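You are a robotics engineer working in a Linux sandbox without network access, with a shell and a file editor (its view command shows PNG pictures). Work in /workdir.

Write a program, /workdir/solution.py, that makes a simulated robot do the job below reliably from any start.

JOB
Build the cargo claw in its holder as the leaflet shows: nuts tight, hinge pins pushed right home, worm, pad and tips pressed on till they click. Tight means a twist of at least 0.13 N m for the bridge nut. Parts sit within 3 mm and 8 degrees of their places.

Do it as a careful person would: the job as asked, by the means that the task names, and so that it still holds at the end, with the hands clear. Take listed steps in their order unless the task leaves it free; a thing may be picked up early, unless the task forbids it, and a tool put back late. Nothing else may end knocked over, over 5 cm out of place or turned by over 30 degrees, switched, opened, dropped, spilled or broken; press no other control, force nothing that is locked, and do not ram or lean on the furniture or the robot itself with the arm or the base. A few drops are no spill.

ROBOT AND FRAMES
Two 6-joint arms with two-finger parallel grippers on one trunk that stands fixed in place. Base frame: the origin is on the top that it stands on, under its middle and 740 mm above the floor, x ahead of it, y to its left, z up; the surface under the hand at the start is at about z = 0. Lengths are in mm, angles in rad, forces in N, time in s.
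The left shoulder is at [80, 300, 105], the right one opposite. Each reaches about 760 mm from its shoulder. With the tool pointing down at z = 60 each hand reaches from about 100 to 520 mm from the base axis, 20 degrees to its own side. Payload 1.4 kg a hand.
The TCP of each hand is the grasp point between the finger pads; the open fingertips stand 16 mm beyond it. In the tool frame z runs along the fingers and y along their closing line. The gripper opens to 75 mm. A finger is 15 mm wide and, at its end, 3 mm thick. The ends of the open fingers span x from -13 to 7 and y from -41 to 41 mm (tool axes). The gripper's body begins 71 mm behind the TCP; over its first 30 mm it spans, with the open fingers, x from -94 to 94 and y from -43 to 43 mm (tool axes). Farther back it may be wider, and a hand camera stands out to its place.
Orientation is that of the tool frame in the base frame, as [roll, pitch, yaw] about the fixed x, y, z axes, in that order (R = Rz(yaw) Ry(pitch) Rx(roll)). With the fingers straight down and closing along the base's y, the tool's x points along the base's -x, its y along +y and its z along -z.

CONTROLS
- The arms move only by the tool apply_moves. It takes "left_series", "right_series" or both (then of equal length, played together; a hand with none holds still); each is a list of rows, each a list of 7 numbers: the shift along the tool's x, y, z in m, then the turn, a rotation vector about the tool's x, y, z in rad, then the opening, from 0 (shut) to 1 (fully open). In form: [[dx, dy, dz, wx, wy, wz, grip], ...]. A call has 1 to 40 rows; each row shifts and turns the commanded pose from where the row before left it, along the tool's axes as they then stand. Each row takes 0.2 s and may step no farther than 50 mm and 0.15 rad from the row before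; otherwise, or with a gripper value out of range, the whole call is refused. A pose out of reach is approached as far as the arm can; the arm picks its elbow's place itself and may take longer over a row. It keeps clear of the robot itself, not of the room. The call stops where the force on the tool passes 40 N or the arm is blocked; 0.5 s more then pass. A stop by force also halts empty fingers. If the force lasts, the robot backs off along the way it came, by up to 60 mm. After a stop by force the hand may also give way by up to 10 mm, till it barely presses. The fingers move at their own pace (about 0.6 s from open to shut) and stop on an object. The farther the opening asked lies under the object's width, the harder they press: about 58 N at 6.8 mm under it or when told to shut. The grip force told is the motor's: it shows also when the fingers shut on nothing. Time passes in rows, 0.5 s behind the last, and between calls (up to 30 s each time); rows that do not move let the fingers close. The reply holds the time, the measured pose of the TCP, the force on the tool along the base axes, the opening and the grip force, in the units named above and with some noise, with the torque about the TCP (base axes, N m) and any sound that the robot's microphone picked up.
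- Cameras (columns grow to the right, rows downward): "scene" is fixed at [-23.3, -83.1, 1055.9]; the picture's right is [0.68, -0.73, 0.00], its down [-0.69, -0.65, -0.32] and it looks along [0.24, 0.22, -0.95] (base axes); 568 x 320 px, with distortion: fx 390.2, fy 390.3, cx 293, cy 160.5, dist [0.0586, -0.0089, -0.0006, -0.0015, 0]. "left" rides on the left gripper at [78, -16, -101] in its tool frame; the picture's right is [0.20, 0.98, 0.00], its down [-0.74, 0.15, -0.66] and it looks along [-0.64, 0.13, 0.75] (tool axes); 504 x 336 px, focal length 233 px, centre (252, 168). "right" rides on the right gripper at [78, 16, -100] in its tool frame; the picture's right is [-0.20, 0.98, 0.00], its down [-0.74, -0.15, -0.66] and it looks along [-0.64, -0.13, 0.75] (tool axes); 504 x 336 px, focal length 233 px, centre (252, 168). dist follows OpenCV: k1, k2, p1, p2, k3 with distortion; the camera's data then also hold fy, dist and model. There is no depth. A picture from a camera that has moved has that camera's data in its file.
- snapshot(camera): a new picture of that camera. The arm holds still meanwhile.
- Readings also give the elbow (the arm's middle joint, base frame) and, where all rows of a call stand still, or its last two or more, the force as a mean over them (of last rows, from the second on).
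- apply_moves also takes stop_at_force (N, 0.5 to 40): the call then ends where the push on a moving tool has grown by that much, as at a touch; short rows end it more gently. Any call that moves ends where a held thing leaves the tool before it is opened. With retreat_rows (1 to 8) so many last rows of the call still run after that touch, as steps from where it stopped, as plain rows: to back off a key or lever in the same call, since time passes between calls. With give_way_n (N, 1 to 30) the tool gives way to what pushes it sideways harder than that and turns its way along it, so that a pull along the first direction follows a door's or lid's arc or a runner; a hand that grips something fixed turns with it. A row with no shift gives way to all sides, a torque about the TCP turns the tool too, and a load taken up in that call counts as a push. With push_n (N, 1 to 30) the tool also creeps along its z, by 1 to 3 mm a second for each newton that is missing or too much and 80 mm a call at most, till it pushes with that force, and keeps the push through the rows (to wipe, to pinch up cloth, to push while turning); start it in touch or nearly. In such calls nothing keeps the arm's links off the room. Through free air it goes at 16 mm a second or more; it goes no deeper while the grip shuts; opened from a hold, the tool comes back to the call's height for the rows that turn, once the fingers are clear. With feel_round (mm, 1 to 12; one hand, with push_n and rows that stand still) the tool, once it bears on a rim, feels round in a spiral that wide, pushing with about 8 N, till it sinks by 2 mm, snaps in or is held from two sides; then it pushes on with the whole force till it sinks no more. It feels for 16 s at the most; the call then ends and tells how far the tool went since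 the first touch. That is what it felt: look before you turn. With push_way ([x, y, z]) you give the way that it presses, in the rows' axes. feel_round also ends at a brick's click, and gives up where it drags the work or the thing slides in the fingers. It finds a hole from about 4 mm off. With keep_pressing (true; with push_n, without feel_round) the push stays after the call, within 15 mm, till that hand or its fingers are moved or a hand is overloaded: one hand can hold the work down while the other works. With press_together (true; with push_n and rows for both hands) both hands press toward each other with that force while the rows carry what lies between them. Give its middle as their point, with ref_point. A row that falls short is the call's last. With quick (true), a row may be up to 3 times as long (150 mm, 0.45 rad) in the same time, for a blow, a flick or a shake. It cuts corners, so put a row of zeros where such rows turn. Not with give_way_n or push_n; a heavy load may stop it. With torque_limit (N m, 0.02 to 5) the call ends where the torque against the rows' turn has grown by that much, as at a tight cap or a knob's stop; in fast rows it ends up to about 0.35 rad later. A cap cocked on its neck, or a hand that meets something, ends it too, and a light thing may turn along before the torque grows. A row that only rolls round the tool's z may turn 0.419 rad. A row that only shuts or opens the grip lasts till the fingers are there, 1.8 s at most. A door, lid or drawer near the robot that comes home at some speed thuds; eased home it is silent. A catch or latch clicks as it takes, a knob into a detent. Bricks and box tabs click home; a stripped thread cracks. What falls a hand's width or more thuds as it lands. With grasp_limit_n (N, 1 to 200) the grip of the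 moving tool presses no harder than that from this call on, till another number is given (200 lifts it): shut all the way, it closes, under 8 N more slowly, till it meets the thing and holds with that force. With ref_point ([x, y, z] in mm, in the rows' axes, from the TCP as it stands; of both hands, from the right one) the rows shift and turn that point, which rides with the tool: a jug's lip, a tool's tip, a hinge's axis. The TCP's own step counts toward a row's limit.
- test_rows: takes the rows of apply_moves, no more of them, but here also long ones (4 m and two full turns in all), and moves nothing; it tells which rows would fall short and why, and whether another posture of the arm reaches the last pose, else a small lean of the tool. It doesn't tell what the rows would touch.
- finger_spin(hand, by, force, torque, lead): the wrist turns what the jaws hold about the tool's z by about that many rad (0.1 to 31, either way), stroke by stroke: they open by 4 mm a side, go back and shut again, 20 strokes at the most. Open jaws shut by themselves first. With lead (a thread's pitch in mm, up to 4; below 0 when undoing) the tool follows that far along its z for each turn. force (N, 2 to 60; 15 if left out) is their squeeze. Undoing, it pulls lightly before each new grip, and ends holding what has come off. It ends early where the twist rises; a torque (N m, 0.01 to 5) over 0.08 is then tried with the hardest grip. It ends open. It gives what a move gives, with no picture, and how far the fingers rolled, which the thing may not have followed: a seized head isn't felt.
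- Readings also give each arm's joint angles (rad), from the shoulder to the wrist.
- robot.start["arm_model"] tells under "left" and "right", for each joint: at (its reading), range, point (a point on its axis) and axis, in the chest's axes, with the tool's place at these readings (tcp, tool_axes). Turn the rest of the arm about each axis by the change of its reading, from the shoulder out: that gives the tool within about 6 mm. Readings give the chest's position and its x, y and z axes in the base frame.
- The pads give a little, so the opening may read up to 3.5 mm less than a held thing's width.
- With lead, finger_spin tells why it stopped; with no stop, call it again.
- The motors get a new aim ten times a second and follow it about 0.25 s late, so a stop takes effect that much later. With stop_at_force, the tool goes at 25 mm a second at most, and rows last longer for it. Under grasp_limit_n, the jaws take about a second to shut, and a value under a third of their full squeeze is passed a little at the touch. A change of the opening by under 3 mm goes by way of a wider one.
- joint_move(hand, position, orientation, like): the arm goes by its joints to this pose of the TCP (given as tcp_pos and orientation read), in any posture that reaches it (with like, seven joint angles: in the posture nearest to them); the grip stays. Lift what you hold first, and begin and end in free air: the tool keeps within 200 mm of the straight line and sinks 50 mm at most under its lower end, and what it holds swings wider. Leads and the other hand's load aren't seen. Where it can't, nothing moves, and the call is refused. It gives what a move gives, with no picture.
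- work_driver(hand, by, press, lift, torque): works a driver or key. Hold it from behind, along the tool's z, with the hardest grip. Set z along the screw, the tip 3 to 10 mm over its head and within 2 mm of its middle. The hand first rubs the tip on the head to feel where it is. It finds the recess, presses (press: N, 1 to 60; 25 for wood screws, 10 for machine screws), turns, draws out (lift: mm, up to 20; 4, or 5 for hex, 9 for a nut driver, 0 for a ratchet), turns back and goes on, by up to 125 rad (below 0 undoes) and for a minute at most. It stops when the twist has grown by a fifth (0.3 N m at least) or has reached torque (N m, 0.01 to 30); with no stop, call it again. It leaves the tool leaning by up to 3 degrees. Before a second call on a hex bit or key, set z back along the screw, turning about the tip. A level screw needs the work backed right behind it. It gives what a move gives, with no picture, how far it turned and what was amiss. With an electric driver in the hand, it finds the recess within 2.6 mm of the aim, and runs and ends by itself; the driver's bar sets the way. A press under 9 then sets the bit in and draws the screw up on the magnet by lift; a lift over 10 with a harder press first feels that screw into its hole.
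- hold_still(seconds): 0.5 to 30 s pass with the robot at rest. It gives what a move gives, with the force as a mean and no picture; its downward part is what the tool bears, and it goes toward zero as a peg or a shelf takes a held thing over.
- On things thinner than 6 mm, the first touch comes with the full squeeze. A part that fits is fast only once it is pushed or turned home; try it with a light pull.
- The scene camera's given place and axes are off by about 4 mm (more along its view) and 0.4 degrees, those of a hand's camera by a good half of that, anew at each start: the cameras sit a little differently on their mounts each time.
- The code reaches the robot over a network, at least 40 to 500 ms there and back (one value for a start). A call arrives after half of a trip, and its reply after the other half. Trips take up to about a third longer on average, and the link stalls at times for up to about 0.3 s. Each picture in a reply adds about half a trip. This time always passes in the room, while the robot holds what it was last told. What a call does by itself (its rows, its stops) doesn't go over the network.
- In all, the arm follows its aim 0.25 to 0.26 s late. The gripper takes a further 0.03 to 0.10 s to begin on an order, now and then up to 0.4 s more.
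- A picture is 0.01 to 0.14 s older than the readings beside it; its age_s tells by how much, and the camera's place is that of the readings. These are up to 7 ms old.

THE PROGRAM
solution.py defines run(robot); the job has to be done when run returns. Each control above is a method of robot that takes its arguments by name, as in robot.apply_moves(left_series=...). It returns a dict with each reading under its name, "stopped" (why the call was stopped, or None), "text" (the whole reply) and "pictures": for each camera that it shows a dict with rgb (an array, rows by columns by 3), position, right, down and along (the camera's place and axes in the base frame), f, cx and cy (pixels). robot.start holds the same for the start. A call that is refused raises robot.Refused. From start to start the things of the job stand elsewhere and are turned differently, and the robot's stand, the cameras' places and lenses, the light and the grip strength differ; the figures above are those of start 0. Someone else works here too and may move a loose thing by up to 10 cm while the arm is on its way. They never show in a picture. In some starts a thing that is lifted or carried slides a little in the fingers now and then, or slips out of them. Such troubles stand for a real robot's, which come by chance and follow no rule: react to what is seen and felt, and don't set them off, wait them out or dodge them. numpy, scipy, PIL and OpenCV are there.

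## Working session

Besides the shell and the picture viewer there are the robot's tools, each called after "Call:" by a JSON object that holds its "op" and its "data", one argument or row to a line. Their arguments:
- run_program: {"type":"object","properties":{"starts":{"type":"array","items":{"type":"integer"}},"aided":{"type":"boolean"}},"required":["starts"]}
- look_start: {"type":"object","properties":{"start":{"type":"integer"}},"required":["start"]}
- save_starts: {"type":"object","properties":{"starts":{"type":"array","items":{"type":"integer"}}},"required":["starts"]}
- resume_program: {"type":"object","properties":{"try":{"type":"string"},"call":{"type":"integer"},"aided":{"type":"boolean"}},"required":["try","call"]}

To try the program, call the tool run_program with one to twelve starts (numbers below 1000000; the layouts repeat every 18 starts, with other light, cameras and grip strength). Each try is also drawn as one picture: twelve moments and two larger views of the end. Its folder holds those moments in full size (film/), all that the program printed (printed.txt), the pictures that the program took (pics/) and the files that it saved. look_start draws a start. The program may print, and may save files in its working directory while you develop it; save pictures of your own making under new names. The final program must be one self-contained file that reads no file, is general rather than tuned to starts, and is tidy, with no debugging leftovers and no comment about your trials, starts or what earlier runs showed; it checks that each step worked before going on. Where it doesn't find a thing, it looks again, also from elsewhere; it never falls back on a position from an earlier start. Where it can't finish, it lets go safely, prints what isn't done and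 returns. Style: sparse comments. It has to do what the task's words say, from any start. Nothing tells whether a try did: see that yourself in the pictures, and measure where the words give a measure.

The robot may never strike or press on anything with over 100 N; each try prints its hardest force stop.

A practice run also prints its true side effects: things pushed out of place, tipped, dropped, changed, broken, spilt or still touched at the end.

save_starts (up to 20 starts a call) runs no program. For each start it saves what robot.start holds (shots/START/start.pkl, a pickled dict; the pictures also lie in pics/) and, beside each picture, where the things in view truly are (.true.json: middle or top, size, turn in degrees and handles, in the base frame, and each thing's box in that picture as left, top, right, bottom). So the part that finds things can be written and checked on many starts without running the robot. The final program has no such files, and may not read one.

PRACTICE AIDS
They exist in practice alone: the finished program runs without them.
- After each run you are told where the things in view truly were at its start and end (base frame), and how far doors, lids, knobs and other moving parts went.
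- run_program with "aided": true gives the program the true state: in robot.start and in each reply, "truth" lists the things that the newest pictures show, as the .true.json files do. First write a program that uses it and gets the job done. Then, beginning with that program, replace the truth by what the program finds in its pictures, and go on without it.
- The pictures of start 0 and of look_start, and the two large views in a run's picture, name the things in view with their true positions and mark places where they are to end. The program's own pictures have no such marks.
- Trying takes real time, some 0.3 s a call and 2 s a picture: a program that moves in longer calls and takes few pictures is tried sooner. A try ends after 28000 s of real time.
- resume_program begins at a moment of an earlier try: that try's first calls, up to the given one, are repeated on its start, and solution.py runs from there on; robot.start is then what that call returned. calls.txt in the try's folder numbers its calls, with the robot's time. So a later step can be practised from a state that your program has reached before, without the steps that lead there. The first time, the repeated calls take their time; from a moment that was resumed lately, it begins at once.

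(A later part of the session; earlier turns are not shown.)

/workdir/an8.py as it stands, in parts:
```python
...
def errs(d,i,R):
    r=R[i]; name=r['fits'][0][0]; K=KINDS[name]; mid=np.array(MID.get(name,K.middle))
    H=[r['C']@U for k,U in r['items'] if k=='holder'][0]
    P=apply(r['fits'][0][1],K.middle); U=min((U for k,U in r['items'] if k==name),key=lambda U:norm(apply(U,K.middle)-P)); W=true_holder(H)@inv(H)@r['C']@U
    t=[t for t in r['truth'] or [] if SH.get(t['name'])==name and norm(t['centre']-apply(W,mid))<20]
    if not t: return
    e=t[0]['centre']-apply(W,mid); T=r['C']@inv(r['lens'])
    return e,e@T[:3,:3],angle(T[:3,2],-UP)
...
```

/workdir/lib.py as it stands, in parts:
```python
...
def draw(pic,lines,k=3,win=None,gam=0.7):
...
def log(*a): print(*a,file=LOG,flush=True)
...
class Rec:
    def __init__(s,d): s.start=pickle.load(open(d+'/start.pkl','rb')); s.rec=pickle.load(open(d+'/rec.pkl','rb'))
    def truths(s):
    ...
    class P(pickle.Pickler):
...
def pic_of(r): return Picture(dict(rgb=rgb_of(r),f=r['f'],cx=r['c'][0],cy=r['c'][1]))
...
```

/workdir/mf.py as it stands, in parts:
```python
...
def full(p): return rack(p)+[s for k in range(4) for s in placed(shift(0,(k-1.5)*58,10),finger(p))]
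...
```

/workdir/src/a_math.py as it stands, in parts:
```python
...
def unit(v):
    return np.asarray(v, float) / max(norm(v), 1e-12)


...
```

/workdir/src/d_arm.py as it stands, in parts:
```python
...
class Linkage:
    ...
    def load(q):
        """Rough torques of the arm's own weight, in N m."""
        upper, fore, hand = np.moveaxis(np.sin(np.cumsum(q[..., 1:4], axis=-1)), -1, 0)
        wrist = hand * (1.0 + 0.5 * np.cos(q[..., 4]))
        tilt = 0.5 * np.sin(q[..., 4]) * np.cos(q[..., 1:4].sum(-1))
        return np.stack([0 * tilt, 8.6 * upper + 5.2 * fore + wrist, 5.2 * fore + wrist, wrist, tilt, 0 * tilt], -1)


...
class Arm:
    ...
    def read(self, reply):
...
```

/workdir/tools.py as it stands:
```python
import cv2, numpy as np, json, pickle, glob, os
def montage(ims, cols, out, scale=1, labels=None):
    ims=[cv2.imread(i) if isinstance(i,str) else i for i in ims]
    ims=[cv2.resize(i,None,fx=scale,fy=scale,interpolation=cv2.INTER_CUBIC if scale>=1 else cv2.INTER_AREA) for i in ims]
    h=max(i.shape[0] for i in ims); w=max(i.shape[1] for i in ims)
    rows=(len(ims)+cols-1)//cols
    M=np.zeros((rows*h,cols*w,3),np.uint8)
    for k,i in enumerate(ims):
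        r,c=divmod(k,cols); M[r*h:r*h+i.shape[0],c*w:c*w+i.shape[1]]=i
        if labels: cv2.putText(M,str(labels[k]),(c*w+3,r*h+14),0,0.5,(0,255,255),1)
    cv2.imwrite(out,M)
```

```bash
cd /workdir && cat > z.py <<'EOF'
"z.py run idx,.. x0 y0 w h zoom"
from lib import *
d=glob.glob('runs/'+sys.argv[1])[0]; R=pickle.load(open(d+'/rec.pkl','rb')); x0,y0,w,h,k=map(float,sys.argv[3:8]); ims=[]
for i in sys.argv[2].split(','):
    plain=i.endswith('p'); i=int(i.rstrip('p')); r=R[i]; pic=pic_of(r); F=r.get('fits',[])
    im=draw(pic,[] if plain else [(f[3],f[4]) for f in F],k,(x0,y0,w,h),0.55); cv2.putText(im,str(i),(5,20),0,0.7,(0,0,255),2); ims.append(im)
cv2.imwrite('v/a.png',np.hstack(ims))
EOF
python z.py 018_start16 155p,155,158p,159p,159,161p 230 150 42 80 6; python an8.py '018_*' v | cut -c1-1500
```

```text
servo mean [ 1.4 -0.  -0.4] sd [0.4 0.4 0.4] tries [2, 7, 3, 2, 1, 2, 1, 2, 2, 2, 5]
     t0l#35 0.8 -0.0 0.1 l23; 11l#23 1.5 -0.8 -0.4 l38; 13r#24 1.8 0.5 -0.7 l23; 14l#25 1.7 -0.2 -0.8 l23; 15r#24 1.0 0.5 -0.0 l24; 16r#25 1.3 0.2 -0.6 l19; t2r#24 1.0 0.1 0.2 l24; t3l#29 1.4 -0.1 -0.8 l25; t5l#25 2.0 -0.1 -0.2 l39; t7r#22 1.7 0.1 -1.1 l23; t9l#20 1.6 -0.2 -0.4 l44
worm mean [ 1.3  0.4 -0. ] sd [0.5 0.3 0.6] tries [1, 1, 1, 2, 1, 1, 1, 1, 2, 1, 2]
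     t0l#43 0.9 0.0 0.0 l15; 11r#51 0.4 0.7 0.9 l14; 13r#35 2.0 0.7 0.2 l19; 14r#33 1.3 0.9 -0.3 l15; 15r#30 1.3 -0.2 -0.1 l16; 16r#33 0.6 0.4 1.0 l15; t2r#30 1.5 0.7 -0.0 l14; t3l#37 2.0 0.6 -1.1 l14; t5r#33 1.7 0.6 -0.8 l14; t7r#30 1.0 0.1 0.1 l15; t9l#36 1.2 0.3 -0.5 l19
bush mean [ 0.6  0.4 -0.1] sd [0.3 0.5 0.5] tries [1, 1, 1, 1, 1, 1, 1, 2, 1, 1, 1]
     t0l#49 0.2 -0.6 -0.2 l0; 11r#57 0.7 1.0 0.3 l9; 13r#41 0.6 1.0 -0.0 l9; 14r#42 1.3 -0.2 -0.9 l19; 15r#36 0.7 0.5 -0.4 l9; 16r#39 0.1 0.4 0.6 l8; t2r#36 0.3 0.7 -0.0 l10; t3r#43 0.9 0.9 -1.1 l9; t5r#41 0.8 0.5 0.1 l9; t7r#36 0.8 0.3 -0.2 l9; t9r#44 0.4 0.4 0.7 l9
bridge mean [0.9 0.3 0. ] sd [0.6 0.5 0.6] tries [6, 1, 18, 1, 14, 10, 3, 1, 4, 6, 2, 4, 4]
     t0r#57 -0.6 -0.9 0.2 l19; t1r#60 0.4 0.3 1.0 l9; 11r#64 2.3 1.0 -1.5 l44; 11r#112 1.0 1.0 -0.3 l14; 13r#48 1.4 0.1 0.1 l24; 14r#49 1.0 0.4 0.1 l34; 15r#43 0.9 -0.4 0.2 l15; 16r#46 1.4 -0.2 0.2 l19; t2r#43 0.9 0.8 0.9 l14; t3r#52 0.9 0.7 0.3 l14; t5r#48 0.6 0.1 -0.0 l4; t7r#43 1.1 0.6 -0.5 l15; t9l#51 1.2 -0.2 -0.3 l24
nut mean [ 0.9  0.4 -0.3] sd [0.6 0.5 0.5] tries [1, 1, 1, 5, 2, 1, 1, 1, 1, 1, 1, 1, 1, 2, 1, 1, 1, 1, 1, 1, 1, 1, 2, 1]
     t0l#77 0.7 0.7 -0.6 l20; t0l#84 1.5 0.9 -1.1 l19; t1r#67 -0.0 -0.0 0.4 l14; t1r#74 0.5 -0.1 0.8 l19; 11r#119 0.4 -0.2 -0.2 l24; 11r#128 0.1 1.1 -0.0 l14; 13r#85 0.4 1.1 -0.3 l19; 13r#92 1.0 0.8 -0.2 l19; 14r#75 0.7 -0.0 -1.1 l20; 14r#83 1.4 0.7 -0.6 l25; 15r#54 1.9 -0.0 -1.0 l24; 15r#61 0.8 0.2 -0.6 l15; 16r#53 1.1 0.9 -0.4 l19; 16r#60 2.1 0.1 -0.9 l19; t2r#56 0.4 0.5 0.6 l9; t2r#63 0.6 0.6 0.7 l15; t3r#70 0.6 1.0 0.3 l10; t3r#77 1.1 0.1 -0.0 l14; t5r#57 -0.4 0.9 0.3 l14; t5r#64 0.7 0.4 -0.5 l24; t7r#56 1.6 0.1 -0.9 l19; t7r#63 0.9 0.2 -0.4 l19; t9l#64 1.0 -0.4 -0.3 l25; t9l#73 1.2 -0.2 -0.0 l19
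pad mean [ 1.   0.2 -0.7] sd [0.7 0.4 0.8] tries [2, 1, 1, 1, 1, 1, 1, 1, 1, 1, 1, 1]
     t0r#103 -0.7 0.6 1.3 l24; t1r#104 1.0 -0.1 -0.7 l19; 11r#148 0.0 0.8 0.3 l19; 13l#112 2.1 -0.1 -1.6 l34; 14r#103 0.8 0.1 -1.3 l18; 15r#80 1.2 -0.1 -1.6 l19; 16r#81 1.8 0.3 -0.9 l14; t2r#82 0.8 0.3 -0.5 l20; t3r#96 1.6 -0.2 -0.6 l14; t5r#83 0.9 0.8 -0.5 l19; t7r#82 1.6 -0.3 -0.7 l14; t9r#92 1.0 0.4 -1.7 l19
finger mean [ 0.3 -0.2 -0.2] sd [0.8 1.2 1.1] tries [2, 1, 1, 1, 18, 18, 18, 3, 1, 1, 1, 2, 1, 1, 2, 3, 1, 1, 2, 5, 1, 1, 1, 2, 4, 1, 1, 2, 2, 1, 1, 3, 3, 1, 2, 1, 1, 2, 1, 4, 2, 1, 1]
     t0l#117 1.0 0.9 0.2 l14; t0l#126 -0.1 -1.1 -0.4 l0; t0l#133 0.1 -0.6 0.2 l19; t0l#140 -0.0 -1.5 -1.3 l19; t1r#115 -0.0 0.8 0.4 l9; t1r#167 0.4 0.8 1.9 l19; t1r#213 0.4 0.6 0.9 l28; 11r#154 0.9 -1.2 -1.7 l46; 11r#170 -0.5 1.1 1.4 l19; 11l#177 -0.8 -2.0 -1.1 l35; 11l#192 1.0 0.8 -1.0 l25; 13r#123 0.3 -0.8 -1.1 l24; 13l#137 0.3 1.0 0.1 l8; 13r#149 1.1 1.2 0.4 l24; 13l#156 -0.6 -1.5 0.9 l24; 14l#114 0.5 0.9 0.4 l18; 14r#131 0.4 0.6 0.4 l24; 14r#138 -0.3 -1.1 0.1 l34; 14l#145 0.0 -1.5 -2.3 l30; 15l#91 2.3 1.2 -0.7 l24; 15r#119 0.1 -1.8 -0.5 l44; 15l#126 -1.0 -3.1 -0.8 l34; 15r#140 0.3 0.2 1.9 l19; 16l#92 1.7 1.5 -1.1 l23; 16r#101 -0.2 -0.8 0.0 l39; 16l#114 -0.0 -0.1 -0.6 l34; 16r#127 0.6 0.6 0.6 l19; t2l#93 1.1 1.3 0.1 l24; t2r#108 -0.8 0.3 1.9 l14; t2r#117 -0.2 -1.2 -0.2 l25; t2r#124 -0.2 -1.4 0.2 l29; t3r#107 -0.5 -1.4 -0.4 l19; t3r#118 -0.1 -0.4 -2.0 l44; t3r#134 0.8 1.0 0.1 l19; t3l#142 0.1 -1.8 -0.1 l25; t5r#94 -0.4 -0.8 -1.1 l23; t5l#106 1.0 1.2 0.3 l23; t5r#118 2.0 1.4 -1.2 l19; t5l#128 -0.1 -1.8 -0.1 l23; t7l#93 2.3 0.6 -1.8 l23; t7r#112 1.7 1.2 -1.1 l19; t7l#122 0.7 -1.5 -2.1 l34; t7r#129 -1.5 -1.0 1.3 l30
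pin mean [ 0.7  0.1 -0.2] sd [1.2 0.8 1. ] tries [2, 1, 2, 2, 4, 1, 1, 18, 3, 1, 1, 2, 1, 6, 1, 12, 1, 2, 1, 18, 1, 1, 2, 1, 1, 1, 3, 1, 12, 18, 1, 4, 1, 1, 1, 4, 4, 9, 1, 1, 1, 1]
     t0l#152 -0.3 -1.7 -0.1 l6; t1r#262 1.7 1.1 0.4 l24; t1r#269 0.2 0.1 -0.7 l7; t1r#278 1.4 0.4 -0.3 l10; t1r#293 0.6 -1.3 0.5 l8; 11r#209 -0.8 1.1 -0.2 l24; 11r#221 -0.9 -0.4 -0.0 l11; 11r#228 2.2 1.2 -1.6 l34; 13l#170 0.3 -1.5 -1.3 l11; 13r#186 2.1 1.2 -2.1 l29; 13l#193 3.4 0.8 -0.9 l29; 13l#200 0.2 -0.5 0.3 l8; 14l#165 1.1 -1.0 -1.2 l17; 14r#172 0.5 -0.2 0.0 l8; 14r#189 2.0 1.2 -1.1 l35; 14l#197 -1.4 0.1 -1.2 l6; 15r#152 -0.1 -0.8 0.1 l5; 16r#134 0.7 -0.4 0.4 l12; 16l#148 3.6 0.3 -2.6 l29; 16r#155 2.0 0.8 -0.6 l29; 16l#202 -0.4 -0.0 0.5 l8; t2r#131 0.5 0.2 -0.5 l6; t2r#138 -1.5 -0.1 1.5 l11; t2r#148 2.5 0.3 -0.9 l34; t2r#155 0.2 -1.2 0.1 l12; t3r#156 -0.6 -0.2 0.3 l6; t3r#168 -0.9 -0.3 1.4 l6; t3r#179 2.2 1.5 -0.4 l30; t3l#186 -0.4 -0.4 0.5 l8; t5r#140 -0.0 -0.1 -1.8 l26; t5l#193 0.1 -0.3 1.4 l12; t5r#200 1.3 0.6 -0.5 l29; t5r#213 -0.3 -0.2 2.0 l11; t5l#220 -0.4 0.4 1.0 l7; t7r#141 0.0 -0.3 -0.0 l5; t7r#153 0.6 0.2 -0.1 l11; t7r#166 -0.3 0.0 0.9 l8; t7r#179 1.4 1.5 -0.7 l29; t9l#117 2.2 1.2 0.1 l7; t9l#125 0.8 -0.3 0.5 l12; t9l#137 1.8 0.6 -0.6 l9; t9l#144 1.3 0.1 0.1 l25
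tip mean [ 1.3  0.8 -0.4] sd [0.5 0.4 0.6] tries [16, 1, 1, 1, 3, 1, 1, 2, 1, 2, 2, 1, 1, 2]
     t0l#210 2.3 -0.3 -0.8 l17; t0l#254 1.7 1.1 -1.2 l44; 13r#210 1.2 0.7 -0.0 l30; 14r#228 0.9 0.9 0.5 l26; 14r#234 1.8 0.4 -1.1 l24; 15r#172 0.8 1.2 0.3 l19; 15r#178 1.0 0.7 -0.0 l19; 16r#209 1.1 0.9 -0.1 l24; 16r#225 1.0 0.7 -0.1 l24; t2r#175 1.0 0.4 -0.5 l25; t2r#183 1.1 0.7 -0.6 l25; t3r#228 2.4 1.0 -1.6 l24; t5r#246 1.2 0.9 -0.2 l24; t7r#221 0.9 1.4 -0.2 l20
```

View /workdir/v/a.png

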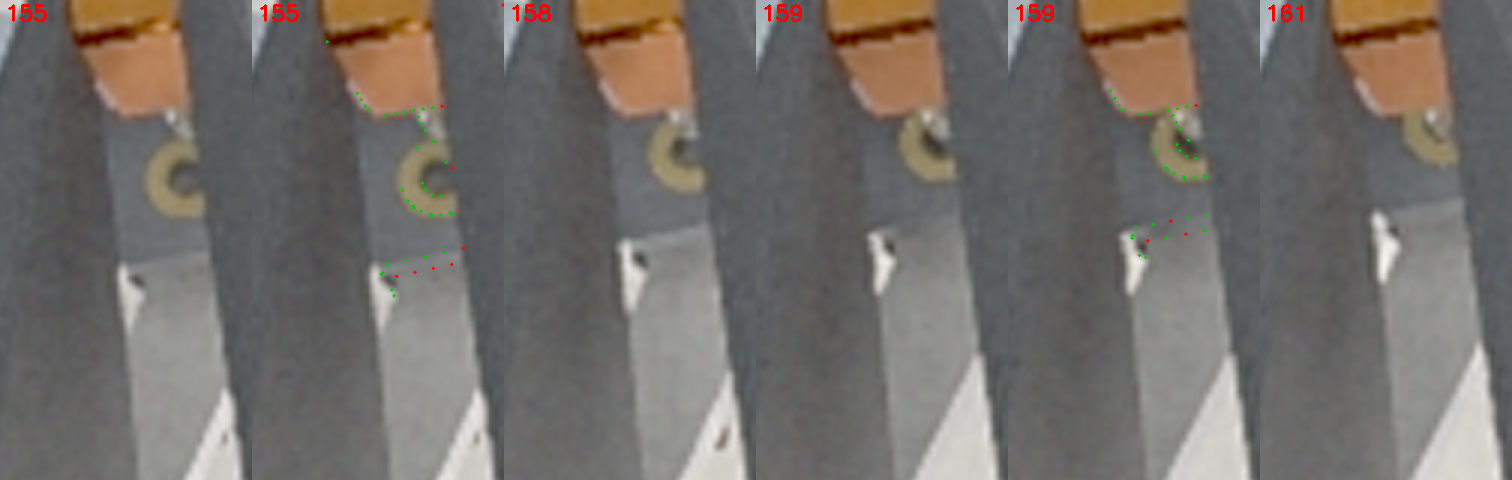

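```bash
cd /workdir && cat > an10.py <<'EOF'
from an8 import *
rows=[]
for d in sorted(glob.glob('runs/'+sys.argv[1])):
    R=pickle.load(open(d+'/rec.pkl','rb')); L=open(d+'/log.txt').read()
    for blk in L.split('\nMOVE')[1:]:
        if 'aligned' not in blk: continue
        pre=blk.split('aligned')[0]; ids=[int(x) for x in re.findall(r'#(\d+) \w+:[^\n]*holder',pre)][-2:]
        es=[e for e in (errs(d,i,R) for i in ids) if e]
        if es:
            r=R[ids[-1]]; T=r['C']@inv(r['lens']); rows.append((r['fits'][0][0],r['h'],T[:3,:3],np.mean([e[0] for e in es],0),d[-2:]))
for grp in (('servo','worm','bush','bridge','nut','pad'),('tip',),('finger',),('pin',)):
    S=[r for r in rows if r[0] in grp and norm(r[3])<5]
    A=np.vstack([np.c_[np.eye(3),r[2]@np.diag([1,1 if r[1]=='right' else -1,1])] for r in S]); y=np.hstack([r[3] for r in S])
    C=inv(A.T@A+0.3*np.eye(6)); x=C@A.T@y; e=(y-A@x).reshape(-1,3)
    print(grp,len(S),'base',x[:3],'tool',x[3:],'sd',np.sqrt(np.diag(C))*e.std(),'res',e.std(0),'raw mean',y.reshape(-1,3).mean(0),'raw sd',y.reshape(-1,3).std(0))
S=[r for r in rows if r[0] in ('servo','worm','bush','bridge','nut','pad','tip')]
for n in sorted({r[4] for r in S}):
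    for h in ('left','right'):
        E=np.array([r[3]@r[2] for r in S if r[4]==n and r[1]==h])
        if len(E)>2: print(n,h,len(E),E.mean(0),E.std(0))
EOF
python an10.py '018_*'
```

```text
('servo', 'worm', 'bush', 'bridge', 'nut', 'pad') 82 base [-0.29  0.21 -1.44] tool [ 0.38  0.1  -1.54] sd [0.1  0.07 0.3  0.13 0.08 0.29] res [0.55 0.5  0.51] raw mean [-0.96  0.13 -0.11] raw sd [0.6  0.73 0.53]
('tip',) 14 base [-0.24  0.45  1.  ] tool [1.69 0.27 0.48] sd [0.24 0.24 0.44 0.2  0.29 0.43] res [0.46 0.51 0.48] raw mean [-1.02  0.11 -0.04] raw sd [1.05 0.84 0.61]
('finger',) 43 base [-0.16  0.06 -0.4 ] tool [ 0.06  0.02 -0.51] sd [0.33 0.16 0.81 0.41 0.25 0.74] res [1.07 1.16 0.9 ] raw mean [-0.35  0.05  0.04] raw sd [1.08 1.19 0.88]
('pin',) 42 base [-0.11  0.13 -2.74] tool [ 0.23  0.13 -2.74] sd [0.16 0.13 0.45 0.15 0.13 0.45] res [0.9  0.88 0.77] raw mean [-0.64  0.02 -0.2 ] raw sd [1.2  1.04 0.76]
11 right 7 [ 0.72  0.75 -0.07] [0.7  0.41 0.69]
13 right 7 [ 1.2   0.69 -0.15] [0.55 0.3  0.28]
14 right 8 [ 1.17  0.38 -0.58] [0.33 0.38 0.6 ]
15 right 9 [ 1.07  0.28 -0.37] [0.36 0.49 0.59]
16 right 9 [ 1.18  0.42 -0.15] [0.56 0.36 0.63]
t0 left 7 [ 1.17  0.26 -0.54] [0.65 0.58 0.48]
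t1 right 4 [0.45 0.02 0.35] [0.36 0.16 0.64]
t2 right 9 [0.83 0.54 0.07] [0.36 0.23 0.53]
t3 right 6 [ 1.25  0.59 -0.48] [0.6  0.48 0.72]
t5 right 7 [ 0.8   0.59 -0.24] [0.59 0.27 0.36]
t7 right 8 [ 1.18  0.3  -0.5 ] [0.35 0.48 0.37]
t9 left 5 [ 1.23 -0.14 -0.3 ] [0.18 0.25 0.15]
```

```bash
cd /workdir && cat > an11.py <<'EOF'
from lib import *
num=lambda s:[float(x) for x in re.findall(r'-?\d+\.\d*',s)]
out={}
for d in sorted(glob.glob('runs/'+sys.argv[1])):
    R=pickle.load(open(d+'/rec.pkl','rb')); L=open(d+'/log.txt').read()
    for blk in L.split('\nMOVE')[1:]:
        k=blk.split()[1]
        if k not in('servo','worm','bush','nut','pad','bridge') or 'aligned' not in blk: continue
        blk=blk.split('TIGHTEN')[0]
        i=int(re.findall(r'#(\d+) \w+:[^\n]*holder',blk.split('aligned')[0])[-1]); T=R[i]['C']@inv(R[i]['lens']); x=unit(T[:2,0]); M=np.array([x,[-x[1],x[0]]])
        t=blk.split('  aligned')
        a=num(t[1].split('\n')[0])[:3]; P=[num(l)[:3] for l in t[1].split('\n') if l.startswith('  pressed')]; b=[num(l)[:3] for l in t[1].split('\n') if l.startswith('  bearing')]
        out.setdefault(k,[]).append((len(t)-1,np.r_[M@a[:2],a[2]],np.r_[M@P[0][:2],P[0][2]],np.r_[M@P[-1][:2],P[-1][2]],np.r_[M@b[0][:2],b[0][2]] if b else np.full(3,np.nan),d[-2:]))
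for k,v in out.items():
    ok=[x for x in v if x[0]==1]
    if ok: print(k,len(ok),'aligned',np.mean([x[1] for x in ok],0),'first',np.mean([x[2] for x in ok],0),'last',np.mean([x[3] for x in ok],0),np.std([x[3] for x in ok],0),'seen',np.nanmean([x[4] for x in ok],0))
    for x in v:
        if x[0]>1: print('    miss',x[5],x[0],*[y.round(1) for y in x[1:5]])
EOF
python an11.py '018_*' 2>/dev/null
```

```text
servo 2 aligned [ 0.38 -0.13  9.82] first [0.42 0.36 4.98] last [ 0.37 -0.06 -0.02] [0.32 0.17 0.65] seen [nan nan nan]
    miss t0 2 [ 0.8 -0.4 11. ] [ 2.2 -0.3  7.6] [0.8 0.5 8.8] [ 2.2 -1.   8. ]
    miss 11 7 [ 0.8  0.5 10.2] [ 1.6 -0.3  8. ] [ 1.3 -1.1  9. ] [ 1.8 -0.6  7.8]
    miss 13 3 [ 0.1 -0.5 10.6] [ 0.2 -0.3  8.8] [ 0.4 -1.   9.1] [ 0.9 -0.1  7.2]
    miss 14 2 [ 0.  -0.2 10. ] [ 0.8 -0.8  7.8] [1.  0.4 8. ] [ 1.1 -0.5  7.1]
    miss 16 2 [-0.  -0.  10.3] [ 0.6 -0.6  7.8] [0.6 0.1 7.6] [0.4 0.1 7. ]
    miss t3 2 [0.  0.2 9.2] [ 0.  -0.9  7.8] [-1.2  0.5  8.7] [ 0.2 -0.5  6.8]
    miss t5 2 [ 0.9 -0.8  9.9] [ 1.4 -0.1  7.2] [0.8 0.8 8. ] [ 1.3 -0.6  7.7]
    miss t7 2 [ 0.   0.1 11.9] [1.4 0.8 7.4] [1.3 0.  7.4] [1.5 0.2 7. ]
    miss t9 5 [ 0.6 -0.3 11. ] [ 0.7 -0.7  7.3] [-0.9 -2.  10.2] [ 0.7 -1.2  7.8]
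worm 8 aligned [0.11 0.13 8.13] first [0.47 0.44 2.69] last [-0.59  0.1   1.65] [1.31 1.19 0.35] seen [nan nan nan]
    miss 14 2 [-0.   0.2  8.9] [-0.1  0.2  6.4] [-0.4  0.3  6.9] [ 0.4 -0.1  5.3]
    miss t5 2 [-0.3  0.3 10.1] [0.3 0.5 6. ] [-0.7 -0.3  7. ] [0.3 0.5 5.4]
    miss t9 2 [ 0.  -0.2 10.2] [0.  0.6 7.1] [0.3 1.5 7. ] [0.5 0.4 5.6]
bush 10 aligned [-0.12 -0.03 12.44] first [0.13 0.12 5.48] last [-0.34  0.21  0.98] [0.59 1.06 0.63] seen [0.27 0.01 0.36]
    miss t3 2 [ 0.2 -0.  12.7] [-0.1  0.1 10.2] [-0.7 -0.3 10.5] [ 0.8 -0.8  9.3]
bridge 3 aligned [-0.06 -0.09 24.13] first [-0.4   0.64 16.83] last [-1.03 -0.21  1.36] [0.26 1.51 0.68] seen [-0.62  0.11  0.04]
    miss t0 6 [-0.1  0.8 25.3] [-0.1  1.6 24.4] [-0.1  0.7 23.4] [ 0.2  1.7 21.4]
    miss 11 18 [-0.4  0.2 23.7] [-0.8  0.1 23.3] [-0.7  1.5 24.4] [-0.1  1.  22.2]
    miss 13 14 [ 0.4 -0.6 23.9] [ 0.9 -0.8 22. ] [ 1.3 -1.6 23.4] [ 1.5 -1.  22.4]
    miss 14 10 [ 0.2 -0.5 23.4] [ 0.4 -0.6 17.4] [-0.7  0.7  9. ] [-1.2  0.6  7.5]
    miss 15 3 [ 0.5 -0.2 23.8] [-0.6  0.7 16.8] [-1.5  0.3  7.5] [-1.1  0.5  7.3]
    miss t2 4 [-0.3 -0.6 23.5] [-0.1 -0.6 16.8] [-1.1 -1.   8.8] [-0.6 -0.2  7.8]
    miss t3 6 [-0.1  0.6 25.4] [ 0.   0.7 16.2] [-1.  -0.5  8.3] [-0.6  0.3  7.5]
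    miss t5 2 [-0.1  0.5 24.9] [-0.1  0.9 16.7] [-0.4 -0.5  7.2] [-0.6  0.3  6.9]
    miss t7 4 [-0.4 -0.  23.6] [-0.7  0.6 18.2] [-1.6  0.6  6.7] [-0.9  0.3  6.8]
    miss t9 4 [ 0.4  0.4 23.7] [ 0.5  0.1 19.7] [-1.2 -0.2  7. ] [-1.5  0.   6.8]
nut 20 aligned [-0.06  0.12  8.02] first [-0.34  0.41  1.39] last [-1.31  0.6   1.51] [0.95 0.73 0.62] seen [-0.48  0.18  0.34]
    miss t1 5 [-0.5  0.3  7.8] [-0.8  0.9  1.2] [-2.   0.3  2.8] [-2.   0.3  2.7]
    miss 11 2 [0.9 0.1 7.7] [ 1.4 -0.   5.7] [-0.4 -0.1  7.5] [ 1.  -0.4  5.7]
    miss 16 2 [-0.4 -0.2  8.6] [-0.2 -0.1  5.7] [-1.4 -0.5  7. ] [ 0.4 -0.2  5. ]
    miss t9 2 [ 0.3 -0.2  6.6] [0.4 0.2 5.4] [-2.1 -0.6  8.2] [ 0.1 -2.1  5.8]
pad 11 aligned [-0.12  0.09  9.02] first [-0.18  0.38  2.56] last [-1.76 -0.25  1.08] [0.9  0.8  1.02] seen [nan nan nan]
    miss t0 2 [-0.4  0.5  8.7] [-1.2 -0.7  6.5] [-0.6 -0.7  7.4] [-0.6 -1.2  6.9]
```

```bash
cd /workdir && cat > tr.py <<'EOF'
"tr.py run kind [nth]: one line per try"
import re,sys,glob
num=lambda s:[float(x) for x in re.findall(r'-?\d+\.\d*',s)]
fm=lambda v:','.join('%.1f'%x for x in v)
L=open(glob.glob('runs/'+sys.argv[1])[0]+'/log.txt').read()
B=[b for b in L.split('\nMOVE')[1:] if (b.split()[1]==sys.argv[2] or b.split()[0]==sys.argv[2]) and 'aligned' in b]
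for blk in B[:1]:
    print(re.sub(r'\s+',' ',blk.split('\n')[0])[:100])
    for t in blk.split('TIGHTEN')[0].split('  aligned')[1:int(sys.argv[3])+1 if len(sys.argv)>3 else 99]:
        ls=t.split('\n'); P=[num(l) for l in ls if l.startswith('  pressed')]; b=[l for l in ls if l.startswith('  bearing')]
        print(' ',fm(num(ls[0])[:3]),'>',' '.join(fm(p[:3]) for p in P),'F',fm(P[-1][3:6]),'|',fm(num(b[0])[:3]) if b else '',re.findall(r'#\d+',t)[:1],re.sub(r'[ \'\]]+',' ',b[0].split('true')[-1]).replace('. ',' ').replace('.0','') if b else '')
EOF
python tr.py 018_start14 bridge; python tr.py 018_start3 bridge; python tr.py 018_start13 bridge; python tr.py 018_start11 bridge 9
```

```text
 324 bridge right 8.2 [ 590. -299. 9.] -> [327. -68. 77.] lean 35 [0. 0. 9.8] [ 0. 0. 25.21]
  -0.5,-0.2,23.4 > -0.6,-0.4,17.4 -0.4,-0.7,9.0 0.9,0.8,9.1 0.7,0.7,9.0 F -0.8,-0.7,7.9 | 0.6,1.2,7.5 ['#50']  [326 -67 93 yaw 90 z [83, 102 
  0.5,0.4,8.1 > -0.3,0.6,8.6 0.7,0.1,9.1 F 0.4,-0.2,6.2 | 0.5,0.4,7.7 ['#52']  [326 -67 93 yaw 90 z [83, 102 
  0.5,0.1,8.3 > -1.4,-0.1,8.1 0.1,0.3,9.5 F -0.6,0.2,7.7 | 0.4,0.2,7.8 ['#54']  [326 -67 93 yaw 90 z [83, 102 
  0.3,0.2,8.6 > -1.6,0.0,7.9 0.3,0.9,9.5 F 0.5,0.2,7.9 | 0.3,0.5,7.5 ['#56']  [326 -67 93 yaw 90 z [83, 102 
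  -0.5,-1.0,9.5 > -0.8,-0.5,7.7 1.2,0.5,9.9 F 0.8,0.1,8.4 | 0.5,0.3,7.6 ['#58']  [326 -68 93 yaw 90 z [83, 102 
  -0.8,-1.1,7.9 > -1.1,0.4,8.2 0.4,0.5,9.1 F -0.5,0.9,6.5 | 0.2,0.2,7.6 ['#60']  [326 -68 93 yaw 90 z [83, 102 
  0.1,0.1,24.3 > -1.2,-0.6,16.3 -1.2,0.1,8.1 -0.5,1.3,9.6 0.1,1.3,9.4 F 0.2,-0.3,7.2 | 0.4,0.8,7.6 ['#63']  [326 -67 93 yaw 89 z [83, 102 
  0.2,0.2,8.1 > -2.4,0.1,8.0 -0.4,0.2,8.5 F -0.5,-0.1,4.9 | 0.5,0.5,7.6 ['#65']  [326 -67 93 yaw 89 z [83, 102 
  -1.0,-1.0,8.1 > -1.2,-0.4,7.9 0.4,-0.5,8.5 F 0.1,-0.7,5.5 | 0.5,0.5,7.5 ['#67']  [326 -67 93 yaw 89 z [83, 102 
  0.2,0.0,8.0 > -0.7,-1.2,0.8 0.0,-0.8,1.9 F -1.2,-0.8,7.0 | 0.2,-0.1,0.6 ['#69']  [326 -68 86 yaw 89 z [76, 95 
 326 bridge right 2.8 [ 283. -217. 9.] -> [275. -17. 77.] lean 15 [0. 0. 9.8] [ 0. 0. 24.39]
  0.1,-0.6,25.4 > -0.0,-0.7,16.2 0.6,-0.4,7.3 1.6,0.2,8.3 1.0,0.5,8.3 F 0.5,0.7,6.8 | 0.6,-0.3,7.5 ['#53']  [275 -17 93 yaw -90 z [84, 102 
  0.2,0.0,8.6 > 0.4,-0.8,7.7 0.6,0.2,8.5 F 1.0,0.0,5.9 | 0.2,-0.1,7.5 ['#55']  [275 -17 93 yaw -90 z [84, 102 
  0.4,0.2,10.1 > 0.1,-1.0,7.3 0.7,0.5,8.6 F 1.3,0.3,6.6 | 0.3,-0.3,7.4 ['#57']  [275 -17 93 yaw -90 z [84, 102 
  0.4,-0.3,8.2 > 0.6,-1.1,7.0 0.3,-0.3,7.5 F 0.2,-0.3,5.2 | 0.4,-0.5,7.3 ['#59']  [275 -17 93 yaw -90 z [84, 102 
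  -0.2,0.0,10.1 > -0.1,-0.8,7.0 1.1,0.4,8.7 F 1.2,-0.2,7.2 | 0.3,-0.3,7.4 ['#61']  [275 -17 93 yaw -90 z [84, 102 
  -0.2,0.0,11.5 > 0.4,-0.4,3.2 1.0,0.4,0.5 1.6,0.9,1.0 F 0.5,0.8,6.1 | 0.8,-0.1,-0.0 ['#64']  [275 -17 86 yaw -90 z [76, 95 
 260 bridge right 4.2 [ 579. -190. 9.] -> [325. 31. 77.] lean 25 [0. 0. 9.8] [ 0. 0. 24.92]
  -0.4,0.6,23.9 > -0.9,0.8,22.0 -1.3,1.6,23.4 F -1.4,-0.7,6.4 | -1.5,1.0,22.4 ['#49']  [323 34 108 yaw -89 z [98, 117 
  2.1,1.4,24.4 > 2.7,1.6,23.1 1.7,0.8,22.3 F -1.7,-1.3,5.4 | 1.4,1.5,21.7 ['#52']  [325 35 108 yaw -90 z [98, 117 
  -0.3,-0.9,24.3 > -0.0,-1.3,21.0 1.0,0.2,23.4 F 1.1,0.6,7.6 | -0.4,-0.9,21.7 ['#54']  [324 32 108 yaw -90 z [98, 117 
  1.1,-0.2,23.2 > -0.0,-0.1,19.7 -0.8,-0.6,7.1 1.8,1.5,8.7 1.0,-0.0,7.6 F -0.3,0.1,5.5 | 1.4,-0.7,7.0 ['#56']  [325 32 93 yaw -90 z [83, 102 
  0.5,0.1,9.3 > 0.2,-0.2,7.7 1.0,1.0,8.9 F 0.3,0.2,6.8 | 0.6,-0.1,7.2 ['#58']  [325 33 93 yaw -90 z [84, 102 
  0.3,-0.1,8.0 > 0.2,-0.7,6.7 1.2,1.0,9.7 F 0.1,1.1,8.4 | 0.6,-0.5,7.1 ['#60']  [325 33 93 yaw -90 z [83, 102 
  0.2,0.2,22.9 > 0.8,-0.5,21.1 1.0,-1.4,10.5 1.1,-0.2,8.3 2.5,-0.2,9.2 F 0.9,0.3,6.6 | 1.1,-0.7,7.2 ['#63']  [325 33 93 yaw -90 z [83, 102 
  0.1,0.2,10.4 > -0.3,0.6,8.0 0.6,1.5,9.8 F 1.3,-0.1,6.3 | 0.0,0.1,7.7 ['#65']  [325 33 93 yaw -90 z [84, 102 
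  -0.2,0.1,9.1 > -0.0,-0.3,7.2 0.7,0.2,8.8 F -0.7,-0.3,6.7 | 0.5,-0.3,7.4 ['#67']  [325 33 93 yaw -90 z [84, 102 
  0.2,-0.4,9.0 > -0.1,-0.2,6.4 1.2,-0.1,8.8 F 0.8,-0.4,7.4 | 0.5,-0.5,7.4 ['#69']  [325 33 93 yaw -91 z [83, 102 
  -0.6,0.2,9.6 > -0.1,-0.6,7.6 0.4,0.1,8.7 F 0.3,-0.4,6.3 | -0.0,-0.1,7.5 ['#71']  [325 33 93 yaw -90 z [84, 102 
  -0.5,0.2,11.8 > 0.2,0.0,6.8 -0.3,0.5,8.2 F -0.2,-0.7,6.4 | 0.1,-0.2,7.5 ['#74']  [325 33 93 yaw -90 z [84, 102 
  0.2,0.5,24.9 > -0.4,0.1,14.7 0.0,0.4,8.5 0.0,-0.4,8.0 F 0.2,-0.8,4.2 | 0.1,-0.2,7.4 ['#77']  [325 33 93 yaw -90 z [83, 102 
  0.1,-0.1,9.8 > -0.4,-0.1,0.9 1.4,1.2,1.9 F 1.6,0.5,6.8 | 0.2,-0.1,0.1 ['#79']  [325 33 86 yaw -91 z [76, 95 
 344 bridge right 9.2 [ 409. -512. 9.] -> [328. -68. 77.] lean 45 [0. 0. 9.8] [ 0. 0. 25.26]
  0.2,0.4,23.7 > 0.1,0.8,23.3 1.5,0.7,24.4 F -0.9,-0.1,6.7 | 1.0,0.1,22.2 ['#65']  [326 -69 108 yaw 90 z [98, 117 
  -0.1,-0.4,23.2 > -0.5,-0.0,22.5 1.0,0.9,24.4 F 0.1,0.0,7.5 | 0.4,-0.3,22.2 ['#67']  [325 -70 108 yaw 90 z [98, 117 
  -1.1,-0.6,23.3 > -1.5,0.3,23.1 0.2,-0.1,24.0 F 0.0,-0.4,7.0 | -0.2,-0.7,22.1 ['#69']  [325 -71 108 yaw 90 z [98, 117 
  -0.0,1.0,22.8 > 0.6,1.1,22.9 1.3,1.3,23.1 F -0.2,-0.6,5.7 | 0.7,0.9,22.0 ['#72']  [326 -69 108 yaw 90 z [98, 117 
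  -0.9,-1.1,23.4 > -1.3,0.4,23.2 -0.1,0.2,23.6 F -1.1,0.3,6.4 | 0.1,-1.1,21.9 ['#74']  [325 -71 108 yaw 90 z [98, 117 
  -1.7,0.2,22.9 > -1.9,0.8,22.9 -0.5,1.0,23.8 F -0.8,-1.2,7.3 | -1.2,0.7,22.2 ['#76']  [324 -69 108 yaw 90 z [98, 118 
  -0.4,-0.4,23.7 > -1.2,0.3,23.6 0.4,1.1,24.0 F -0.1,-0.1,6.7 | -0.0,-0.3,22.2 ['#79']  [325 -70 108 yaw 90 z [98, 118 
  -0.5,-2.0,22.4 > -0.4,-1.8,22.9 0.0,-1.3,23.8 F -1.0,-0.2,6.1 | -0.6,-1.6,22.2 ['#82']  [325 -72 108 yaw 90 z [98, 118 
  0.0,0.5,23.9 > 0.6,0.8,23.0 1.3,0.6,22.9 F -0.2,-0.6,5.1 | 0.7,0.8,22.2 ['#85']  [326 -70 108 yaw 90 z [98, 118 
```

```bash
cd /workdir && grep -n -B8 -A8 feel_round bak/src_1900/d_arm.py; grep -n "feel" bak/src_1900/*.py | cut -c1-200; grep -l -i -E "felt|feel" runs/*/log.txt runs/*/printed.txt | head -20
```

```text
341-    def relax(self):
342-        """Takes the load off the tool."""
343-        q = self.joints_for(self.tool())
344-        aim = self.within_limits(q + 0.5 * self.lead(q - self.q))
345-        return self.send([(self.aim + aim) / 2, aim])
346-
347-    def feel(self, way, mm, newtons):
348-        """Lets the robot feel round for a hole."""
349:        self.play_rows(self.rows([self.aim] * 5, self.opening), push_n=newtons, feel_round=mm,
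350-                       push_way=(self.link.pose(self.q)[:3, :3].T @ way).tolist())
351-        self.sync()
352-
353-    def nudge(self, goal, point, tight):
354-        """One correction toward a tool pose, by the joints that will do it most exactly.
355-
356-        tight holds the errors that count as one unit: a 3 x 3 weighting for the point (in tool axes)
357-        and an angle for the turn. Returns the error in such units before the correction."""
bak/src_1900/d_arm.py:347:    def feel(self, way, mm, newtons):
bak/src_1900/d_arm.py:348:        """Lets the robot feel round for a hole."""
bak/src_1900/d_arm.py:349:        self.play_rows(self.rows([self.aim] * 5, self.opening), push_n=newtons, feel_round=mm,
bak/src_1900/j_hand.py:197:        """Gets the held part into its seat, by sight and then by feel."""
bak/src_1900/j_hand.py:211:                arm.feel(seat.way(), 4, 9)
runs/008_start12/log.txt
runs/008_start9/log.txt
runs/015_start0/log.txt
runs/015_start13/log.txt
runs/015_start5/log.txt
runs/015_start7/log.txt
```

```bash
cd /workdir && sed -n 196,225p bak/src_1900/j_hand.py; grep -h -i -E -B2 -A2 "felt|feel" runs/015_*/log.txt | sed -E "s/np.float64//g; s/([0-9]\.[0-9])[0-9]+/\1/g; s/[][(),']/ /g; s/ +/ /g" | grep -v -E "nudge|align " | cut -c1-230 | head -50
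```

```text
    def insert(self, arm, seat, turn):
        """Gets the held part into its seat, by sight and then by feel."""
        part, clicks = arm.held, arm.clicks
        entered = lambda: self.offset(part, seat)[0] < seat.entry - 2.9 or arm.clicks > clicks
        blind = seat.pose()[:3, 3] - arm.camera()[0][:3, 3]
        blind = unit(blind - seat.way() * (blind @ seat.way()))
        for k, (along, aside) in enumerate(BIASES):
            self.align(arm, seat, turn, seat.entry + 3, along * blind + aside * np.cross(blind, seat.way()) + TEST_BIAS(k) * blind)
            left, off = self.offset(part, seat)
            log("  aligned", k, left, off, "blind %.2f" % (off @ blind), arm.force)  #dev
            self.go(arm, moved(arm.tool(), seat.way() * (left - seat.entry + 2.5)), 15, 2)
            log("  went", self.offset(part, seat), arm.force)  #dev
            if not entered():
                self.shove(arm, seat, 3.5)
            if not entered() and part.kind not in (SERVO, FINGER) and k != 1:
                arm.feel(seat.way(), 4, 9)
                log("  felt", self.offset(part, seat), arm.force, arm.clicks)  #dev
                self.belief.loosen(part.block, self.slide(part, 0.7, 2))
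                self.sight(arm, seat)
                log("  in?", self.offset(part, seat))  #dev
            if not entered():
                self.belief.loosen(part.block, self.slide(part, 0.7, 1))
                self.sight(arm, seat)
                self.learn_contact(part, seat, -seat.way(), seat.entry - 0.3)
                log("  rim", self.offset(part, seat), "blind %.2f" % (self.offset(part, seat)[1] @ blind))  #dev
            elif self.drive(arm, seat, clicks):
                return
            arm.relax()
            self.go(arm, moved(arm.tool(), seat.way() * (self.offset(part, seat)[0] - seat.entry - 5)), 30)
        raise Setback(f"the {part.kind.name} does not go in")
 shove 3.5 7.8 array 0. -1.3 -0.0 0.1 -1.4 4.4 0
 NOTE left the left tool went since the first touch: 0.2 0.8 -0.2 
 felt 7.7 array -0.5 -0.6 0.0 -0.5 1.5 3.6 0
 #165 worm:0.6/1.9 holder:0.7/2.5 servo:0.5/1.4 4.6 -0.4 13.5 
 in? 7.9 array -0.0 -0.5 0. 
--
 shove 3.5 13.2 array 0.8 -1.3 -0.0 -0.3 -1.5 6.4 1
 NOTE left the left tool went since the first touch: 0.2 0.9 -0.1 
 felt 13.0 array 0.9 -1.2 -0.0 0.6 -0.7 4.5 1
 #188 bush:0.6/0.8 holder:0.7/3.6 worm:0.8/5.2! servo:0.6/6.1! -0.6 0.0 10.9 
 in? 12.3 array 0.4 0.7 -0.0 
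--
 shove 3.5 11.0 array -0.4 0.0 0.0 0.5 -0.8 5.2 1
 NOTE left the left tool went since the first touch: 0.4 0.6 -0.1 
 felt 11.1 array -0.7 -0.8 0.0 -0.1 -0.2 4.3 1
 #197 bush:0.6/0.3 holder:0.7/4.0 worm:0.8/5.5! servo:0.6/5.2! -1.7 0.2 12.4 
 in? 10.5 array -0.6 1.1 0.0 
--
 shove 3.5 11.1 array -0.6 -1.4 0.0 -0.2 -1.6 5.5 1
 NOTE left the left tool went since the first touch: 0.4 0.6 -0.1 
 felt 10.9 array -0.3 -1.1 0.0 0. -0.4 4.1 1
 #204 bush:0.6/0.4 holder:0.7/4.0 worm:0.8/2.5 servo:0.6/1.1 -0.5 0.0 10.5 
 in? 10.4 array -0.3 0.9 -0.0 
--
 shove 3.5 11.2 array 0.2 0.6 -0.0 0.1 -0.4 5.6 1
 NOTE left the left tool went since the first touch: 0.4 0.7 -0.2 
 felt 10.8 array 0.9 -0.0 -0.0 0.7 0. 4.1 1
 #211 bush:0.6/0.9 holder:0.7/2.7 worm:0.8/1.5 servo:0.6/0.8 -0.6 -0.0 10.5 
 in? 10.5 array 0.4 1.8 -0.1 
--
 shove 3.5 10.6 array 1.1 -0.2 -0.0 -0.3 0.1 3.4 1
 NOTE left the left tool went since the first touch: 0.1 0.5 -0.1 
 felt 10.7 array 1.3 -0.7 -0.0 -0.5 0.2 4.6 1
 #218 bush:0.6/0.5 holder:0.7/1.7 worm:0.8/1.3 servo:0.5/0.8 -0.6 0.0 10.4 
 in? 10.4 array 1.1 0.2 -0.0 
--
 shove 3.5 10.6 array -0.5 0.6 -0.0 -0.3 -0.2 4.5 1
 NOTE left the left tool went since the first touch: 0.3 0.6 -0.2 
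 felt 10.1 array -0.8 -0.5 0.0 -0.1 0.1 3.6 1
 #225 bush:0.6/0.5 holder:0.7/3.3 worm:0.8/1.1 servo:0.6/1.0 -0.7 -0.0 10.3 
 in? 10.4 array -0.7 1.5 -0.0 
--
 shove 3.5 22.2 array 1.5 1.4 -2.5 -0.5 -1.5 -1. 1
 NOTE left the left tool went since the first touch: -2.1 1.6 -2.3 
 felt 22.6 array 1.6 1.6 -16.4 0.7 -0.3 -1.6 1
 #467 pin:0.6/2.1 holder:0.6/8.8! finger:0.6/3.1 finger:0.6/9.4! finger:0.8/2.7 bridge:0.7/4.1 worm:0.6/1.6 bush:0.0/0.0! nut:0.7/3.5 servo:0.0/0.8! pad:0.7/4.3 16.5 0.1 7.0 
 in? 25.1 array 1.6 1.6 -17.3 
--
 shove 3.5 24.3 array -1.6 1.7 -2.2 3.1 3.2 0.4 1
 NOTE left the left tool went since the first touch: -0.5 -2.6 -1.2 
```

```bash
cd /workdir && f(){ sed -E "s/np.float64//g; s/([0-9]\.[0-9])[0-9]+/\1/g; s/[][(),']/ /g; s/ +/ /g; s/-0\. /0 /g; s/([0-9])\. /\1 /g" | cut -c1-170; }; awk '/^MOVE 1303/{p=1} /^MOVE 1543/{p=0} p' runs/018_start0/log.txt | grep -E "^MOVE|SETBACK|costs|relay|CHECKP|released|  check" | f | head -24; echo; awk '/^MOVE .* finger/{p=1} /^MOVE .* tip/{p=0} p' runs/018_start15/log.txt | grep -E "^MOVE|SETBACK|costs|CHECKP|released" | f | head -40
```

```text
MOVE 1303 finger left 2.3 375 378 60 -> 358 96 52 lean 20 17 0 51 0 0 66.5 
 check 0.7 0.7 -1.3
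 released 1353 finger True -0.1 0.0 -0.0 0.1 -0.7 -0.5 true 356 101 102 yaw -46.0 z 51.0 152.0 
CHECKPOINT 688 1353.2 cpu 130
 costs 40.0 40.0 40.0 40.0 6.2 4.9 7.1 5.4 40.0 40.0 40.0 40.0 40.0 6.8 4.8 5.1 
 relay 14.7 inf 16.2 inf inf inf inf 
 relay 7.2 7.1 7.2 7.2 inf inf inf inf 
MOVE 1353 pin left 7.1 228 321 6 -> 185 -75 6 lean 20 -14 0 3.8 0 0 17.7 
 released 1406 pin True 0.2 -0.3 0 0 0 -0.3 true 184 -72 6 yaw -61.0 z 0.0 12.0 
MOVE 1406 pin left 3.4 184 -76 6 -> 367 152 64 lean 0 -21 0 3.8 0 0 16.9 
 check 0.6 0.6 -0.8
 released 1471 pin True 0.0 0.4 -0.0 -1.8 -0.2 -0.7 true 368 155 62 yaw 44.0 z 55.0 70.0 
CHECKPOINT 750 1470.6 cpu 152
 costs 4.9 7.1 5.4 40.0 40.0 40.0 7.7 4.8 5.1 
 relay 13.5 inf 11.3 11.9 inf 
 relay 8.9 8.5 13 10.2 
SETBACK 1491 the pin cannot be reached
 costs 4.9 8.0 5.4 40.0 40.0 40.0 8.1 4.9 5.3 
 relay 
 relay 
 relay 
 relay 
 relay 
 relay 

MOVE 975 finger right 6.6 434 184 60 -> 125 5 0 lean 45 11 0 42 -27.0 -10.6 69.2 
 released 1023 finger True 0.5 0.3 0 0 0 1.2 true 122 6 51 yaw 91.0 z 0.0 101.0 
MOVE 1032 finger left 2.7 126 7 51 -> 296 -34 52 lean 25 17 0 51 0 0 66.7 
 released 1126 finger True 0.0 -0.0 -0.0 -0.1 0.5 -0.3 true 294 -35 102 yaw 135.0 z 51.0 152.0 
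CHECKPOINT 530 1125.8 cpu 91
 costs 3.8 40.0 3.1 40.0 40.0 3.0 40.0 40.0 2.9 
MOVE 1126 finger left 4.8 413 238 60 -> 125 5 0 lean 15 11 0 42 0 0 75.3 
 released 1178 finger True -0.6 0.2 0 0 0 0.2 true 124 5 51 yaw -90.0 z 0.0 101.0 
MOVE 1187 finger right 2.6 126 5 50 -> 296 -99 52 lean 20 17 0 51 0 0 66.4 
SETBACK 1214 the finger cannot be made out in the hand
 released 1237 finger True -0.8 -0.6 0 0 0 0.4 true 123 -93 51 yaw -60.0 z 0.0 101.0 
 costs 3.5 40.0 3.4 40.0 2.6 40.0 40.0 40.0 3.2 
MOVE 1237 finger right 3.3 455 130 60 -> 361 -35 52 lean 45 15 0 71 0 0 47.0 
 released 1294 finger True 0.0 -0.0 -0.0 0.0 -0.5 0.1 true 358 -36 102 yaw 45.0 z 51.0 152.0 
CHECKPOINT 616 1294.3 cpu 117
 costs 2.6 40.0 40.0 3.2 
MOVE 1305 finger left 3.2 391 292 60 -> 361 -100 52 lean 35 9 0 82 0 0 36.0 
 released 1350 finger True 0.0 -0.0 -0.0 -0.0 -0.9 0.2 true 357 -100 102 yaw -45.0 z 51.0 152.0 
CHECKPOINT 648 1349.7 cpu 124
MOVE 1359 finger right 2.9 125 -92 51 -> 295 -99 52 lean 20 21 0 60 0 0 57.4 
SETBACK 1388 the finger cannot be made out in the hand
 released 1410 finger True 1.1 -1.8 0 0 0 0.7 true 120 -96 51 yaw -60.0 z 0.0 101.0 
MOVE 1410 finger right 2.6 122 -95 50 -> 295 -99 52 lean 20 11 0 42 0 0 75.4 
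 released 1457 finger True -0.1 -0.1 0.0 0.3 -0.2 0 true 293 -98 102 yaw -136.0 z 51.0 152.0 
CHECKPOINT 708 1456.8 cpu 134
 costs 6.1 4.5 4.0 3.3 6.1 2.9 3.8 40.0 40.0 40.0 40.0 40.0 40.0 5.6 6.7 40.0 
MOVE 1476 pin left 12.6 170 254 6 -> 125 105 6 lean 30 -14 0 3.8 0 0 17.8 
 released 1517 pin True -0.2 -0.2 0 0 0 -2.0 true 123 105 6 yaw -150.0 z 0.0 12.0 
MOVE 1528 pin right 6.6 124 106 6 -> 370 -44 64 lean 0 -21 0 3.8 0 0 16.9 
 released 1581 pin False 0 0 0 0 0 0 true 368 -44 62 yaw 47.0 z 55.0 70.0 
CHECKPOINT 769 1581.3 cpu 155
 costs 4.3 4.0 3.3 2.9 3.6 40.0 7.1 6.8 40.0 
MOVE 1596 pin left 6.8 148 195 6 -> 125 5 6 lean 15 -14 0 3.8 0 0 18.0 
SETBACK 1608 the pin is not where it was
 costs 4.0 3.7 3.8 3.2 3.9 40.0 40.0 40.0 40.0 
SETBACK 1649 the pin cannot be reached
 costs 4.1 3.7 3.6 3.2 3.9 40.0 40.0 40.0 40.0 
SETBACK 1687 the pin cannot be reached
 costs 4.1 3.7 3.6 3.2 3.9 40.0 40.0 40.0 40.0 
SETBACK 1726 the pin cannot be reached
```

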